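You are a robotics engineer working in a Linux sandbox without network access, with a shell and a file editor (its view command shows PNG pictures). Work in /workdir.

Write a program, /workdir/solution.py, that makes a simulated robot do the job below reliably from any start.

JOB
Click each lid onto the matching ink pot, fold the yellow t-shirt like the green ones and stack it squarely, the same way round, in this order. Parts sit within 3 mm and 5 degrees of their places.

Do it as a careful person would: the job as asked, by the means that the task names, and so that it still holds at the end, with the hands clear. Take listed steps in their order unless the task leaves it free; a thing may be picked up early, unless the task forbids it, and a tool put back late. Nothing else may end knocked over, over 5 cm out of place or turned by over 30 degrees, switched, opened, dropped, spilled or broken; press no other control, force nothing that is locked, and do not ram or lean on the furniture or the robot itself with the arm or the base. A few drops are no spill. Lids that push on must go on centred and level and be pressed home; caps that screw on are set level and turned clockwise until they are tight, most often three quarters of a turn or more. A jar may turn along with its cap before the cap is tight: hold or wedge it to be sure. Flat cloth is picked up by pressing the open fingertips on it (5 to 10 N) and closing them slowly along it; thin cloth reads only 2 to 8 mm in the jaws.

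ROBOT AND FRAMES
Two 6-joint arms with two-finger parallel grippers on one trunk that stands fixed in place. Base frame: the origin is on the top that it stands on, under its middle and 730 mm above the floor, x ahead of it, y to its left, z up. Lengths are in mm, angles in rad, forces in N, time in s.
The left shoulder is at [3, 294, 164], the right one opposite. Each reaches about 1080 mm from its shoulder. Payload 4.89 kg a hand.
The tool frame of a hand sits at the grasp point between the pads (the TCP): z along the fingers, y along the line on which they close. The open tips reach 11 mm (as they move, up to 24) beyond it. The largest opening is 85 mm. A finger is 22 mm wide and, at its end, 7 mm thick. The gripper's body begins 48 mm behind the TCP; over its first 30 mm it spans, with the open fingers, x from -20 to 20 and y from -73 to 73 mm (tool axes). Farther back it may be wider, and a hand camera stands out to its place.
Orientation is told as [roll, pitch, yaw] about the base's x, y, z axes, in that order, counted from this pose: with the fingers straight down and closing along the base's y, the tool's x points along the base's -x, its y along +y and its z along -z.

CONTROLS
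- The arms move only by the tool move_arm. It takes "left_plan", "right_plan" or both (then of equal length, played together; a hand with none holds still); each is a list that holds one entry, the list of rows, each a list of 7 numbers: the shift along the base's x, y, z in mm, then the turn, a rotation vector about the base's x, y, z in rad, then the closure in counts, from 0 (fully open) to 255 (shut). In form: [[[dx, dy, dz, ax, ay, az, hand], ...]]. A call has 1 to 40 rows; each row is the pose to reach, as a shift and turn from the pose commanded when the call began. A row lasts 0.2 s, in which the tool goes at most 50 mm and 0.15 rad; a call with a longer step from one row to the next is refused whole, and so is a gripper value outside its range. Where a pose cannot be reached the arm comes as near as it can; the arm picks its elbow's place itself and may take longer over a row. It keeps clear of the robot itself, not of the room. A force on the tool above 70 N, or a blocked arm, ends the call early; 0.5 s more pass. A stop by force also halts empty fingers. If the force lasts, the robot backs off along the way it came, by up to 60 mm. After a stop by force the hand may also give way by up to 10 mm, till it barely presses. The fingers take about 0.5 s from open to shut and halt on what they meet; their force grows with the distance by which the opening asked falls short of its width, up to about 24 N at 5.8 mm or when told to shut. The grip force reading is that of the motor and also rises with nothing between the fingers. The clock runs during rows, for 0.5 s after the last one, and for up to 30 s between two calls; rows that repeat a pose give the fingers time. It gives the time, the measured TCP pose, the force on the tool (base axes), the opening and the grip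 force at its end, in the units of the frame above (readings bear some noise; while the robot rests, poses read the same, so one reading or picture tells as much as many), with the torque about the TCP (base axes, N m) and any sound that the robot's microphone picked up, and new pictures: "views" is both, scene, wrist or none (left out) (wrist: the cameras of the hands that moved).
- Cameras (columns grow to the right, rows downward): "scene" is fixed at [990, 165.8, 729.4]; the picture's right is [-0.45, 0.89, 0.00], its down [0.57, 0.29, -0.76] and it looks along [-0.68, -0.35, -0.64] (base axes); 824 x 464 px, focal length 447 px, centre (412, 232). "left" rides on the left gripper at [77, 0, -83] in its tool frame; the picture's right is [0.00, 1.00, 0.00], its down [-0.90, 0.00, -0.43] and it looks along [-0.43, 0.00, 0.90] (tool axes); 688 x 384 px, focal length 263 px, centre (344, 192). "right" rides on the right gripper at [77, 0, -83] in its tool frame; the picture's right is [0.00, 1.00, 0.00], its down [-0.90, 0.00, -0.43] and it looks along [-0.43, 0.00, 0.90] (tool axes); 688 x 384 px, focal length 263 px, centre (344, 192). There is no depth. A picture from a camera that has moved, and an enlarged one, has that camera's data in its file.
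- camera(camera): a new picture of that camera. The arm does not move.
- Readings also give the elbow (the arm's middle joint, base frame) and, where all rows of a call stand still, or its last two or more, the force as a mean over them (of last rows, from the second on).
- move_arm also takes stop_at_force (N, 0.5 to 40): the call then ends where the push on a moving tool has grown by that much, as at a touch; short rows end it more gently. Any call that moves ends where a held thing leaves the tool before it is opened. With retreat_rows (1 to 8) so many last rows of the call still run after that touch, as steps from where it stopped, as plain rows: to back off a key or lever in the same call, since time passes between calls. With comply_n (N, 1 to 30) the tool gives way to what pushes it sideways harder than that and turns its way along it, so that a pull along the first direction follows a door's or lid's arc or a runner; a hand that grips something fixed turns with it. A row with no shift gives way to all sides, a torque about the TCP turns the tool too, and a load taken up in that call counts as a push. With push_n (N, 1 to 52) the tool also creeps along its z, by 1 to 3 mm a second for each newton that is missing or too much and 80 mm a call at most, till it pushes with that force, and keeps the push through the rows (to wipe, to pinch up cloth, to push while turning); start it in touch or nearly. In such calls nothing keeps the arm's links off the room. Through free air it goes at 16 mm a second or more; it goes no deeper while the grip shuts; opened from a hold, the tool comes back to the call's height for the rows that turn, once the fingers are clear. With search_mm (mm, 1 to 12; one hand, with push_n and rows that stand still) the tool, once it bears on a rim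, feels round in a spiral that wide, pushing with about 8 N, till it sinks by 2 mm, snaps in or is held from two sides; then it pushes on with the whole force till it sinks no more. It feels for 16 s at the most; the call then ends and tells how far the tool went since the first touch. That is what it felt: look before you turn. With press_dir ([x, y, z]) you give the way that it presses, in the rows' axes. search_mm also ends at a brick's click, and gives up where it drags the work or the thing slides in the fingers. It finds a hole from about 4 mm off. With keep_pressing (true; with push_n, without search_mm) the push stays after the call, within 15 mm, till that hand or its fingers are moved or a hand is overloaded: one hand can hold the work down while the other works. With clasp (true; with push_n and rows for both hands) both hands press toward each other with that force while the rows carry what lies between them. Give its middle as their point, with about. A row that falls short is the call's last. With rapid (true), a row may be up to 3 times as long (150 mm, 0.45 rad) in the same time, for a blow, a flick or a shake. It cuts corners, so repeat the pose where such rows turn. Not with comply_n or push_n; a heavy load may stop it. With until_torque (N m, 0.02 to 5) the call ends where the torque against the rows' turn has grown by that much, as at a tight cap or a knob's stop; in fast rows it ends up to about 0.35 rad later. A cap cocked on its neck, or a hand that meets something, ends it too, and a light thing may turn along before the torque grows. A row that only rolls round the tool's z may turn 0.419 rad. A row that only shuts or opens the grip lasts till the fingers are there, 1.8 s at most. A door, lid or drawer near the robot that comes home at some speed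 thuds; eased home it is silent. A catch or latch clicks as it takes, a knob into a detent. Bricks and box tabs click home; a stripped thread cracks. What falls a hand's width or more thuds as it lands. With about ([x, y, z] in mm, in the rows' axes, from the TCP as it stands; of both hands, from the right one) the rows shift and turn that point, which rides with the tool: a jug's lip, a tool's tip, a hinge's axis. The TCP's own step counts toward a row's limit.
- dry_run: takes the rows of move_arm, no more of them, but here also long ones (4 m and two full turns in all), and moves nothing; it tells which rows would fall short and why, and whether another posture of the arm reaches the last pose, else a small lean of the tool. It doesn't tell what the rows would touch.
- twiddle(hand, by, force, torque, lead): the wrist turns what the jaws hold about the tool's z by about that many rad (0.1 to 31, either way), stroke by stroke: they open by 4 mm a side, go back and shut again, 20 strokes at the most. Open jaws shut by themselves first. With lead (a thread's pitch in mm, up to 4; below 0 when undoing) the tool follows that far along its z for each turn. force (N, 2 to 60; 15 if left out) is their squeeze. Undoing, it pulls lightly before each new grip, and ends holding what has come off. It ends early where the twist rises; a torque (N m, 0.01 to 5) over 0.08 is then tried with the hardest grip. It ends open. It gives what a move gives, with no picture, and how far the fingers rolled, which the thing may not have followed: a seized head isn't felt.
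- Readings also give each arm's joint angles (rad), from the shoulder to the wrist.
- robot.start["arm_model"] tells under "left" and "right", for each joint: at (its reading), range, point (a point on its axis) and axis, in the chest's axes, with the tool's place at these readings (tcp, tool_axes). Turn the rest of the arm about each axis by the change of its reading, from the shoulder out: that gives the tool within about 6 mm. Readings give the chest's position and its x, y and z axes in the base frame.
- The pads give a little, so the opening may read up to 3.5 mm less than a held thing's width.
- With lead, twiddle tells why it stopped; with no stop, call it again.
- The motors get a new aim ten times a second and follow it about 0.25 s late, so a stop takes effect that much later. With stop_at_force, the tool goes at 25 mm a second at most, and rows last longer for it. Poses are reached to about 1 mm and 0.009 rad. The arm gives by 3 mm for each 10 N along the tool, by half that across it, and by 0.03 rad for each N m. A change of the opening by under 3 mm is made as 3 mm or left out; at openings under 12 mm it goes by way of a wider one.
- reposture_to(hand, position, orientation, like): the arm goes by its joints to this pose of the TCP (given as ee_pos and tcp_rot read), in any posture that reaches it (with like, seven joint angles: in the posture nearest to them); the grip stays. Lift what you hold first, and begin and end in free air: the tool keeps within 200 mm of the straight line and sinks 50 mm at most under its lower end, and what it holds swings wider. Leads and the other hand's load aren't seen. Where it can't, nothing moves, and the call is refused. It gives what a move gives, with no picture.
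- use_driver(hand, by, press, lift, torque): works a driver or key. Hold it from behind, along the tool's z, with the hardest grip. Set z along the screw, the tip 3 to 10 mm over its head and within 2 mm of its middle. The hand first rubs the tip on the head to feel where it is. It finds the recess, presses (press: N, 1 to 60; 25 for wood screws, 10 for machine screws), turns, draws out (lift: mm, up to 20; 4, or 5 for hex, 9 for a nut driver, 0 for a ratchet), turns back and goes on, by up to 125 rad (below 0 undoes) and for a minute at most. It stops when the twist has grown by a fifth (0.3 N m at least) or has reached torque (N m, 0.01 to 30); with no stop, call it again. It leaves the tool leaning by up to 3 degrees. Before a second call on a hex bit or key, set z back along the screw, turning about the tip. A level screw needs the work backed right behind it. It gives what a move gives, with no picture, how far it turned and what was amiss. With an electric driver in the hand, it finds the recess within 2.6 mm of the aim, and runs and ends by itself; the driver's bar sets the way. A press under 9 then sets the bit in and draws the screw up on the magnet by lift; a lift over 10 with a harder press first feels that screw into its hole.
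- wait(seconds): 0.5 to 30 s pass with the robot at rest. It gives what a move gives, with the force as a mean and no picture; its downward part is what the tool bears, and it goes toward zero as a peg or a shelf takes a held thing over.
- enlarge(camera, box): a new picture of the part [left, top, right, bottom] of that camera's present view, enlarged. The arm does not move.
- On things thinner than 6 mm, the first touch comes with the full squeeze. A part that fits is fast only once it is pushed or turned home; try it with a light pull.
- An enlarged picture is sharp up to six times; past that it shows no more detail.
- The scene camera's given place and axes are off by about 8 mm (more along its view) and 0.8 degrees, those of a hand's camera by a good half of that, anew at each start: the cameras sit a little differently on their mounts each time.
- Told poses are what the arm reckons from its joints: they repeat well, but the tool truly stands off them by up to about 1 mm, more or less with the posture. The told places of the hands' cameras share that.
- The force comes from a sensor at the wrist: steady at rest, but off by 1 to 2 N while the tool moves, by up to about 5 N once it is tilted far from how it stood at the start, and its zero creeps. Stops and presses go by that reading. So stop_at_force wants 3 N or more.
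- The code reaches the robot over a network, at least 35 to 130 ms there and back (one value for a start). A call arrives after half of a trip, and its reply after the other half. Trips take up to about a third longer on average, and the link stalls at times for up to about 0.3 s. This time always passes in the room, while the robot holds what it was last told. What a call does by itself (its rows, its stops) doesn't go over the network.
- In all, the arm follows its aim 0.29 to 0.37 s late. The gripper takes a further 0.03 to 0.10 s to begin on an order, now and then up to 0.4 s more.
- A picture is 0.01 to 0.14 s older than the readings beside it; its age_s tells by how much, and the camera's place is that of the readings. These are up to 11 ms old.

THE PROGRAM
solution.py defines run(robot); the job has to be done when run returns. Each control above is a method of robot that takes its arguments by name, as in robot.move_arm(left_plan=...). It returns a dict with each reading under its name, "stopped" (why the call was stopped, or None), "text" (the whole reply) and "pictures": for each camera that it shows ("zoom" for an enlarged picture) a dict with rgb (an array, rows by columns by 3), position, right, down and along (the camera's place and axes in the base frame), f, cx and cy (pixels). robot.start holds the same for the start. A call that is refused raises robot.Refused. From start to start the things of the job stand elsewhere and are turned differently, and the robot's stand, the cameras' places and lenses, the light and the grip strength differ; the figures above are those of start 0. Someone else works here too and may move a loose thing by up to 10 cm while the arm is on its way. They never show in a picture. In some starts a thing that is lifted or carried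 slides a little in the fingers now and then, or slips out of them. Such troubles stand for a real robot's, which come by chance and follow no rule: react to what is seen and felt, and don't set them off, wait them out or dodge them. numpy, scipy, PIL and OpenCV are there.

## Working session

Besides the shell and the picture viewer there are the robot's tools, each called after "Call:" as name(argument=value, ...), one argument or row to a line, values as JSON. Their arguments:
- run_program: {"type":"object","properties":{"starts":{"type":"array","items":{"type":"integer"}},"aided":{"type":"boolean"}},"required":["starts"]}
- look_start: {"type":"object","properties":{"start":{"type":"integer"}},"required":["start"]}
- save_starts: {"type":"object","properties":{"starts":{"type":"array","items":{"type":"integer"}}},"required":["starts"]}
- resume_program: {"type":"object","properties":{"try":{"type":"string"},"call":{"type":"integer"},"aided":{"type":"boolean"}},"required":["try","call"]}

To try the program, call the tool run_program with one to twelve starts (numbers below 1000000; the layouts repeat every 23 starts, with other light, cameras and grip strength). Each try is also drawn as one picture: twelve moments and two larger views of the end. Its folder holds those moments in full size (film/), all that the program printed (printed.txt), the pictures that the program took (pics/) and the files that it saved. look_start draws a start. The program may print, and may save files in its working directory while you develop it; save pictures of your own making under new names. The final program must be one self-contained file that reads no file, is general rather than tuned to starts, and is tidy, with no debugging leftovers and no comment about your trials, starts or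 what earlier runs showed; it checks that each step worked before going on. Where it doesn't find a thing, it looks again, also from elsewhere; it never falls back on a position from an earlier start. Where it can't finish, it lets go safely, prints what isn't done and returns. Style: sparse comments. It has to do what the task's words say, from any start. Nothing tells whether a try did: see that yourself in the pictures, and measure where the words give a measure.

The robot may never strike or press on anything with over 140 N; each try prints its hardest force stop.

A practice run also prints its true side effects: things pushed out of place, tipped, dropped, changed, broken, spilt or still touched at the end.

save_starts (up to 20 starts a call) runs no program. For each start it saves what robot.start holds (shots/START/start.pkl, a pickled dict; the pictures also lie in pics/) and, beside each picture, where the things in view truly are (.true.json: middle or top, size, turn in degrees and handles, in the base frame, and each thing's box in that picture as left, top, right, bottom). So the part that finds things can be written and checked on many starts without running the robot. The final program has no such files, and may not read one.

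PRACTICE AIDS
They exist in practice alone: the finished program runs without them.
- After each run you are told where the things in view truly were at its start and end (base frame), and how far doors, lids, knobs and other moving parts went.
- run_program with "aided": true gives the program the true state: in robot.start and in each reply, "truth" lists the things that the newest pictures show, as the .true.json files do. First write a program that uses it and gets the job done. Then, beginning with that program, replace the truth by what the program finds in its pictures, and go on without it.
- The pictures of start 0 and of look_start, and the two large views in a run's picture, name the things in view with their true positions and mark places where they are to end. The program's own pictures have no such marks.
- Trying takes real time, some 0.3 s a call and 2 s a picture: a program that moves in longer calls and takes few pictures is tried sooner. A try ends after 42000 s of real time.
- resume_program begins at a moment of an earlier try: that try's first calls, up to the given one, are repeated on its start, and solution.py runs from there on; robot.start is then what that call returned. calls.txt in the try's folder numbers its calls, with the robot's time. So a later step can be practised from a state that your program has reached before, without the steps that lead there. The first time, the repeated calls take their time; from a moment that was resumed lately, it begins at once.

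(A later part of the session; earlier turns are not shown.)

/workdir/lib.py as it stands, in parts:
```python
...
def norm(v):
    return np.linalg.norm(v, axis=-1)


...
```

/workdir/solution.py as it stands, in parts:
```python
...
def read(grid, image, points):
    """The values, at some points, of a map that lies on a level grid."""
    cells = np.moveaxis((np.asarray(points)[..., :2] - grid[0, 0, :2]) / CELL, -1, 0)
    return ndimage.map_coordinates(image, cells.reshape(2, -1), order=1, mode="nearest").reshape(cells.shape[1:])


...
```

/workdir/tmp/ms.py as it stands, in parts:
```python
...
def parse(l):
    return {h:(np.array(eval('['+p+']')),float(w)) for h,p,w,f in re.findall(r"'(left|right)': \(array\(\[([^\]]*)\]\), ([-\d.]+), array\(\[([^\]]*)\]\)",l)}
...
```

```bash
cd /workdir/tmp && cat > ends_060.txt <<'E'
301 616 -569 92 540 -614 48 545 -509 53
302 479 -629 93 398 -707 49 402 -581 51
303 661 -623 94 584 -694 51 581 -552 46
305 658 -618 97 577 -703 50 606 -517 35
306 604 -601 91 518 -654 49 520 -549 49
307 655 -571 90 570 -619 48 586 -512 48
308 663 -590 89 580 -667 49 597 -513 54
309 477 -600 93 416 -679 43 408 -554 50
310 565 -548 94 475 -591 48 502 -500 50
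311 570 -581 95 499 -650 48 501 -528 50
312 600 -585 91 517 -632 48 520 -537 52
E
python un.py 060; python - <<'E'
import numpy as np
D={301:((573,110,107),[(672,140),(622,125),(573,110),(523,95),(473,79)]),
302:((257,87,-92),[(153,90),(205,89),(257,87),(309,85),(361,84)]),
303:((609,89,90),[(713,90),(661,89),(609,89),(557,89),(505,89)]),
305:((616,101,84),[(719,90),(668,96),(616,101),(564,106),(512,111)]),
306:((580,75,100),[(683,94),(632,85),(580,75),(529,66),(478,57)]),
307:((623,75,94),[(727,82),(675,79),(623,75),(571,72),(519,68)]),
308:((687,74,-81),[(584,59),(635,67),(687,74),(738,82),(790,90)]),
309:((485,114,-86),[(381,106),(433,110),(485,114),(537,118),(589,122)]),
310:((534,97,90),[(638,97),(586,97),(534,97),(482,97),(430,97)]),
311:((517,108,90),[(621,108),(569,108),(517,108),(465,108),(413,108)]),
312:((531,59,82),[(634,43),(582,50),(531,57),(479,64),(428,71)])}
for s,((x,y,a),L) in D.items():
    a=np.radians(a-90); P=np.array([x,y])+np.outer([104,52,0,-52,-104],[np.cos(a),np.sin(a)])
    print(s,np.linalg.norm(P-L,axis=1).max().round(1),end='; ')
E
ls ../runs/060_start304/pics/*.png | sed 's/.*\///;s/.png//' | tr '\n' ' '; sed -n 1,150p ../src/c_lids.py | grep -v '# dev$'
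```

```text
301 240_right.png edges [-1 -1  3 -5] box 178 x 230 ang -2.0 out 5/8 collar 12 hems [-42.  62.] [48. 53.]
302 309_right.png edges [ 6  7 -2  1] box 189 x 226 ang +2.2 out 9/15 collar -10 hems [-74.  52.] [49. 51.]
303 266_right.png edges [16  4  2 -4] box 198 x 228 ang +2.3 out 6/12 collar 24 hems [-65.  76.] [51. 46.]
305 273_right.png edges [ 2  8 -2 -5] box 192 x 217 ang -0.2 out 4/9 collar -2 hems [-74. 107.] [50. 35.]
306 263_right.png edges [ 3  0 -6 -1] box 187 x 224 ang +1.1 out 2/4 collar 10 hems [-51.  53.] [49. 49.]
307 289_right.png edges [10 10 12 -8] box 196 x 231 ang +1.4 out 6/10 collar -4 hems [-48.  59.] [48. 48.]
308 279_right.png edges [ 9 11  3 -3] box 193 x 226 ang -1.3 out 8/11 collar 22 hems [-78.  76.] [49. 54.]
309 238_right.png edges [ 6 -7  0  3] box 176 x 229 ang +2.5 out 6/8 collar -8 hems [-76.  50.] [43. 50.]
310 282_right.png edges [10 -5  8  0] box 190 x 235 ang +1.9 out 2/6 collar -16 hems [-37.  52.] [48. 50.]
311 274_right.png edges [ 21  -9   3 -10] box 193 x 219 ang +2.5 out 5/9 collar -2 hems [-63.  59.] [48. 50.]
312 316_right.png edges [-4  7 -2 -6] box 183 x 221 ang +1.2 out 5/8 collar 16 hems [-46.  49.] [48. 52.]
301 0.8; 302 0.6; 303 1.0; 305 1.0; 306 1.3; 307 0.6; 308 1.3; 309 0.8; 310 0.0; 311 0.0; 312 2.5; 000_left 000_right 000_scene 002_left 005_left 007_left 010_left 012_left 016_right 019_right 021_right 024_right 027_zoom 030_zoom 035_zoom 038_right 040_zoom 056_zoom 060_zoom 065_zoom 072_zoom 076_zoom 080_zoom 095_zoom 097_zoom 100_zoom 102_zoom 107_zoom 112_zoom 123_zoom 124_left 125_zoom 127_zoom 130_zoom 132_zoom 134_zoom 139_zoom 143_zoom 156_zoom 159_zoom 164_zoom 178_left 180_zoom 183_left 185_left 187_left 188_zoom 191_zoom 193_zoom 195_zoom 197_zoom 209_zoom 210_left 211_zoom 213_zoom 216_zoom 220_zoom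 223_left 225_zoom 227_left 229_zoom 231_left 238_zoom 241_zoom 245_zoom 247_left 250_zoom 252_left 254_zoom 256_left 262_zoom 266_zoom 270_zoom 272_left 274_zoom 276_left 278_zoom 281_left 287_zoom 290_zoom 294_zoom 296_left 299_zoom 301_left 303_zoom 305_left 311_zoom 314_zoom 319_zoom 321_left 323_zoom 325_left 327_zoom 329_left 336_zoom 339_zoom 343_zoom 345_left 347_zoom 349_left 351_zoom 354_left 360_zoom 363_zoom 367_zoom 369_left 371_zoom 374_left 376_zoom 378_left 384_zoom 387_zoom 391_zoom 393_left 396_zoom 398_left 400_zoom 402_left 408_scene 410_left 412_right 414_right 423_right 437_right 439_right 455_right 457_right 469_right 484_right 495_right 505_right 514_right 523_right 533_right 542_right 544_right 558_right 560_right 569_right 571_right 586_right 588_right 602_right 604_right 619_right 622_left 637_right 640_left 653_right 666_right 670_left 683_right 685_right 701_right 712_right 721_right 730_right 740_right 749_right 751_right 765_right 767_right 781_right 783_right 796_right 809_right 812_left 826_right 828_right 843_right 853_right 862_right 871_right 881_right 890_right 899_right 

# ---------------------------------------------------------------- closing the pots

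TIP_HOLDING, TIP_SHUT = 23.4, 24.3
PITCHES, TURN_FROM, TURN_TO = (0.0, 0.25, 0.5, 0.75), -0.8, 1.4
STUDY = ((0.1, 0, 0), (0.45, -2.1, -1.2), (0.45, 0, 0), (0.45, 2.1, 1.2),  # slant, side and spin of each view
         (0.5, 3.1, 0), (0.3, 1, -0.6), (0.3, -1, 2), (0.2, 2, -2))
ANY_YAW = [(yaw, 0) for yaw in np.arange(24) * np.pi / 12]
SURVEY = ((430, 130), (200, 200), (660, 100), (400, -150), (400, 400), (150, 50))


def lid_grasp(top, normal, yaw, pitch):
    """The pose that holds a lid by its sides; a leaning hand takes it with the pads' lower corners."""
    r = tip_to(normal) @ tool(yaw, pitch)
    inset = 8 * np.clip(pitch / 0.6, -1, 1)
    return top + normal * (-8.5 + (11 - abs(inset)) * abs(np.sin(pitch))) - TIP_HOLDING * r[:, 2] + inset * r[:, 0], r


def hover(p, r):
    return p - 80 * r[:, 2] - 8 * r[:, 0]


class Pots:
    def __init__(self, arms):
        self.arms = arms
        self.pots, self.lids, self.was, self.order, self.closed = {}, {}, {}, [], set()
        self.normal, self.looks, self.upturned, self.doubted = Z, 0, False, np.inf

    def along(self):
        return unit(self.pots[self.order[-1]] - self.pots[self.order[0]])

    def off_strip(self, p):
        d = (p - self.pots[self.order[2]])[..., :2]
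        along = unit(self.along()[:2])
        return norm(d - np.clip(dot(d, along), -110, 110)[..., None] * along)

    def note_lids(self, rounds):
        for _, colour, centre, _, quality in sorted(rounds, key=lambda f: (f[0] == "lid", f[4])):
            if quality > 0.7 and colour not in self.closed and 25 < self.off_strip(centre) < 450:
                if colour not in self.lids or norm((self.lids[colour][0] - centre)[:2]) > 8:
                    self.lids[colour] = at(centre, HEIGHT["lid"]), Z

    def study(self, hand, middle, along):
        """Looks at the strip from several sides, which also tells the error of the hand's camera."""
        slots = middle + PITCH * np.arange(-4, 5)[:, None] * along
        spin = heading(middle - BASES[hand])
        votes, row, seen, rounds, views = np.zeros((9, 5)), slice(2, 7), [], [], 0
        for slant, side, extra in STUDY:
            if views >= 4 and np.all(votes[row].max(1) > 1.4):
                break
            if not self.arms.view(slots[row][2], 300, (hand,), slant, spin + side, spin + extra):
                continue
            pic = self.arms.picture(hand)
            found = [f for f in find_rounds(pic, middle, (300, 300)) if f[4] > 0.7]
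            pots = [(norm(slots - f[2]).argmin(), f) for f in found if f[0] == "pot" and norm(slots - f[2]).min() < 20]
            for k, f in pots:
                votes[k, list(HUES).index(f[1])] += f[4]
            seen += [(f[:2], pic, f[2]) for f in found]
            rounds += found
            views += len(pots) >= 2
            row = max((slice(k, k + 5) for k in (2, 1, 3, 0, 4)), key=lambda part: votes[part].max(0).sum())
        places, ranks = slots[row], linear_sum_assignment(-votes[row])
        if views < 3 or np.any(votes[row][ranks] == 0):
            return False
        self.order = [list(HUES)[k] for k in ranks[1]]
        self.pots = dict(zip(self.order, places))
        self.note_lids(rounds)
        known = {"pot": self.pots, "lid": {colour: lid[0] for colour, lid in self.lids.items()}}
        seen = [s for s in seen if s[0][1] in known[s[0][0]] and norm(s[2] - known[s[0][0]][s[0][1]]) < 20]
        error, true = calibrate(seen, self.order)
        self.arms.mount[hand] = self.arms.mount[hand] + error
        keys = [key for key, _, _ in seen]
        sure = [k for k, colour in enumerate(self.order) if keys.count(("pot", colour)) > 1]
        if len(sure) < 3:
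            return False
        step, first = np.polyfit(sure, [true["pot", self.order[k]] for k in sure], 1)
        self.pots = {colour: first + k * step for k, colour in enumerate(self.order)}
        self.lids.update({colour: (at(p, 14), Z) for (kind, colour), p in true.items()
                          if kind == "lid" and keys.count((kind, colour)) > 1})
        return True

    def survey(self):
        for spot in SURVEY * 2:
            hand = self.arms.view(at(spot, 20), 480)
            strip = hand and find_strip(find_rounds(self.arms.picture(hand), spot, (450, 450)))
            if strip and self.study("left", *strip[:2]):
                self.study("right", self.pots[self.order[2]], self.along())
                return
        raise Unfinished("the ink pots were not found")

    def follow_strip(self, hands):
        """Finds the strip again, with or without lids on it."""
        for distance, slant, side in ((330, 0.2, 0), (330, 0.45, 2), (450, 0.45, -2)):
            middle = self.pots[self.order[2]]
            hand = self.arms.view(middle, distance, hands, slant, side)
            if not hand:
                continue
            pic = self.arms.picture(hand)
            rounds = [(self.order.index(f[1]), on_plane(pic, project(pic, f[2]), middle[2] + 2 * (f[0] == "lid")))
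                      for f in find_rounds(pic, middle, (280, 280)) if (f[0] == "lid") == (f[1] in self.closed)]
            lines = [(p - i * (q - p) / (j - i), (q - p) / (j - i)) for i, p in rounds for j, q in rounds
                     if i < j and abs(norm(q - p) / (j - i) - PITCH) < 3]
            support = [len({k for k, p in rounds if norm(first + k * step - p) < 5}) for first, step in lines]
            if support and max(support) >= 3:
                first, step = lines[int(np.argmax(support))]
                self.pots = {colour: at(first + k * step, middle[2]) for k, colour in enumerate(self.order)}
                return

    def measure_lid(self, hand, colour, guess, heights=()):
        """Measures a lid near a guess in a close picture, and notes it if it is there."""
        pic = self.arms.close_up(hand, guess, 34 + 8 * len(heights))
        guesses = [guess] + [on_plane(pic, project(pic, guess), z) for z in heights]
        fits = [fit_lid(pic, g, np.eye(3), np.array([8, 8, 5, 0.4, 0.4])) for g in guesses]
        top, normal, merit = max(fits, key=lambda f: f[2])
        face = sample(pic["rgb"], circle(pic, [4.0, 8, 12, 16], top, normal))
        tints = {c: np.percentile(tint(face, c), 80) for c in HUES if c != "black"}
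        shown = max(tints, key=tints.get) if max(tints.values()) > 0.2 else "black"
        if merit < 0.47 or shown not in (colour, "black"):
            return False
        self.lids[colour] = top, normal if normal[2] < np.cos(0.12) else Z
        self.upturned = hollowness(pic, top, normal) > 0.13
        return True

    def examine(self, colour, hand):
        """Measures a lid that leans or seems upturned from three sides, since one steep view can mislead."""
        top, found = self.lids[colour][0], []
        for side in (0, 2.1, 4.2):
            hand = self.arms.view(top, 190, (hand, OTHER[hand]), 0.5, side) or hand
            if self.measure_lid(hand, colour, top):
                found.append(np.r_[np.ravel(self.lids[colour]), self.upturned])
        if found:
            middle = np.median(found, 0)
            self.lids[colour], self.upturned = (middle[:3], unit(middle[3:6])), middle[6] > 0.5

    def spot_lid(self, hand, colour, spot, span):
        """Looks for a lid in all that a hand's camera sees."""
        pic = self.arms.picture(hand)
        rounds = find_rounds(pic, spot, (span, span))
        self.note_lids([f for f in rounds if f[1] != colour and f[0] == "lid" and f[4] > 0.8])
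        guesses = [on_plane(pic, project(pic, f[2]), 13) for f in sorted(rounds, key=lambda f: -f[4])
                   if f[1] == colour and (f[0] == "lid" or self.off_strip(f[2]) > 25)]
        return any(self.measure_lid(hand, colour, guess, (28, 43)) for guess in guesses[:2])

    def search_lid(self, colour, near):
        """Looks for a lid where it was last, round the strip and then all over the table."""
        middle = self.pots[self.order[2]]
```

View /workdir/tmp/a.png

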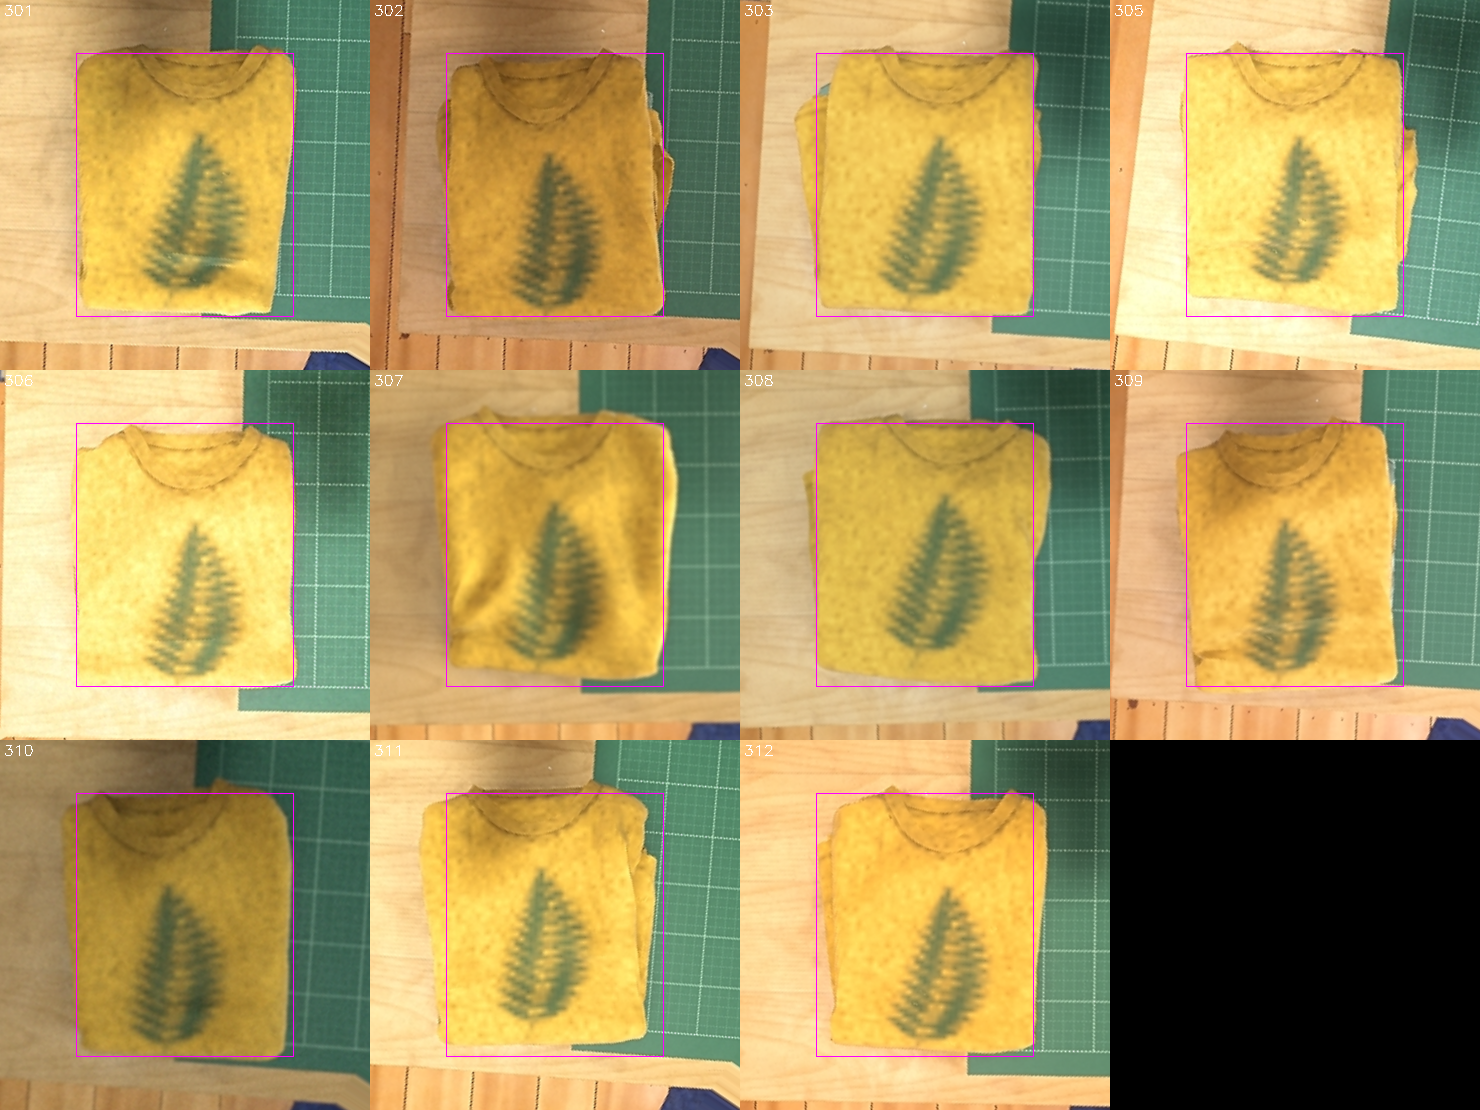

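View /workdir/runs/060_start304/film.png

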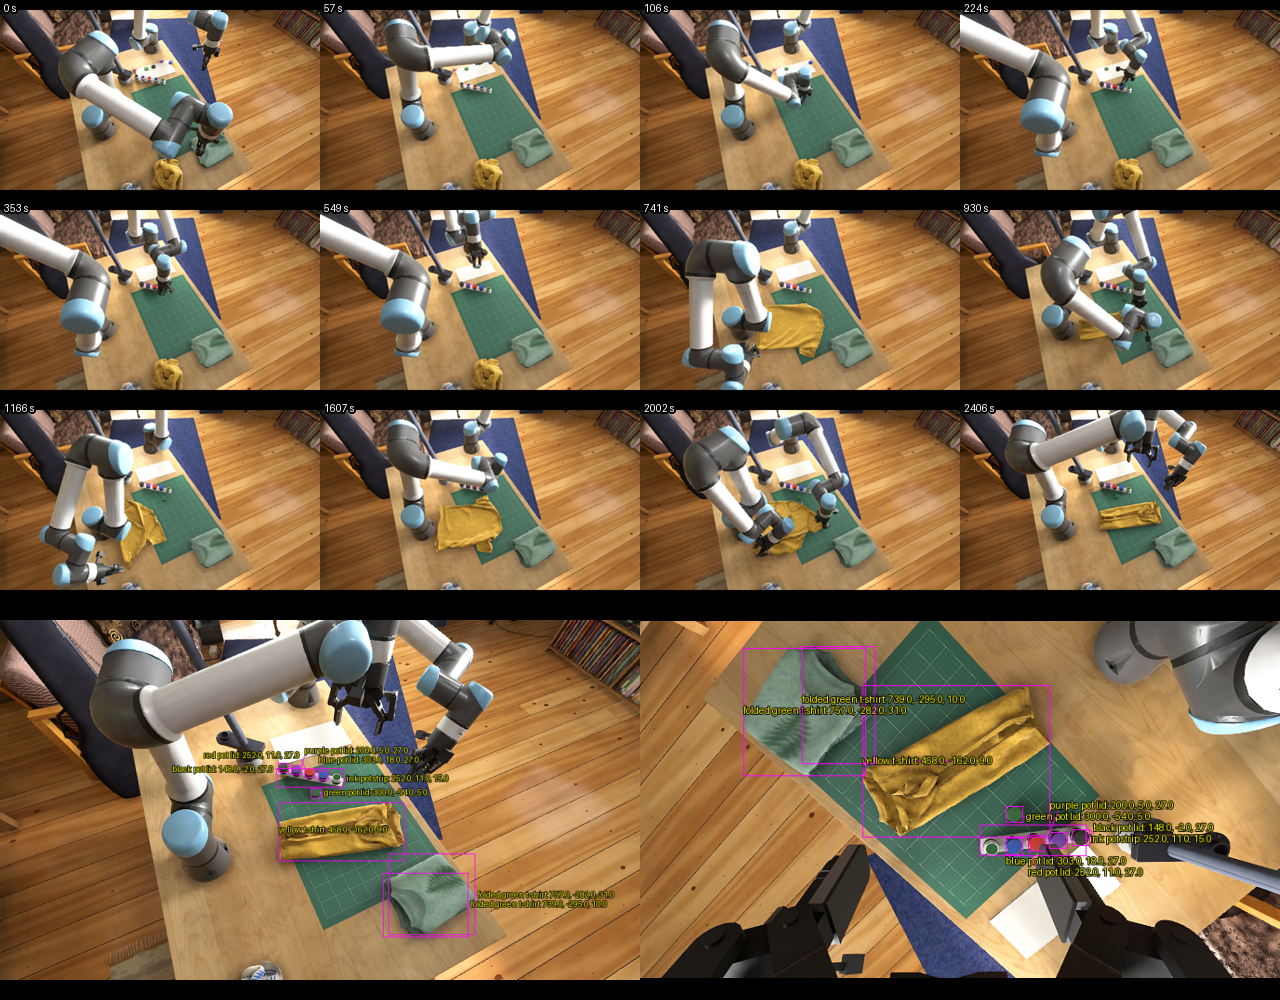

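```bash
cd /workdir && cmp solution.py old/solution_060.py && echo same && python tmp/lint.py solution.py; python -c "import ast;ast.parse(open('solution.py').read());print('parses')"; wc -l solution.py; grep -n -i -E "open\(|truth|imwrite|\.save\(|pickle|debug|start [0-9]|trial" solution.py | head -20; grep -n "print(" solution.py | head
```

```text
same
unused globals ['LEANS', 'run']
unused attrs set() unused methods set()
long 0
parses
2499 solution.py
2499:    print("Not done: " + "; ".join(undone) if undone else "Done.")
```

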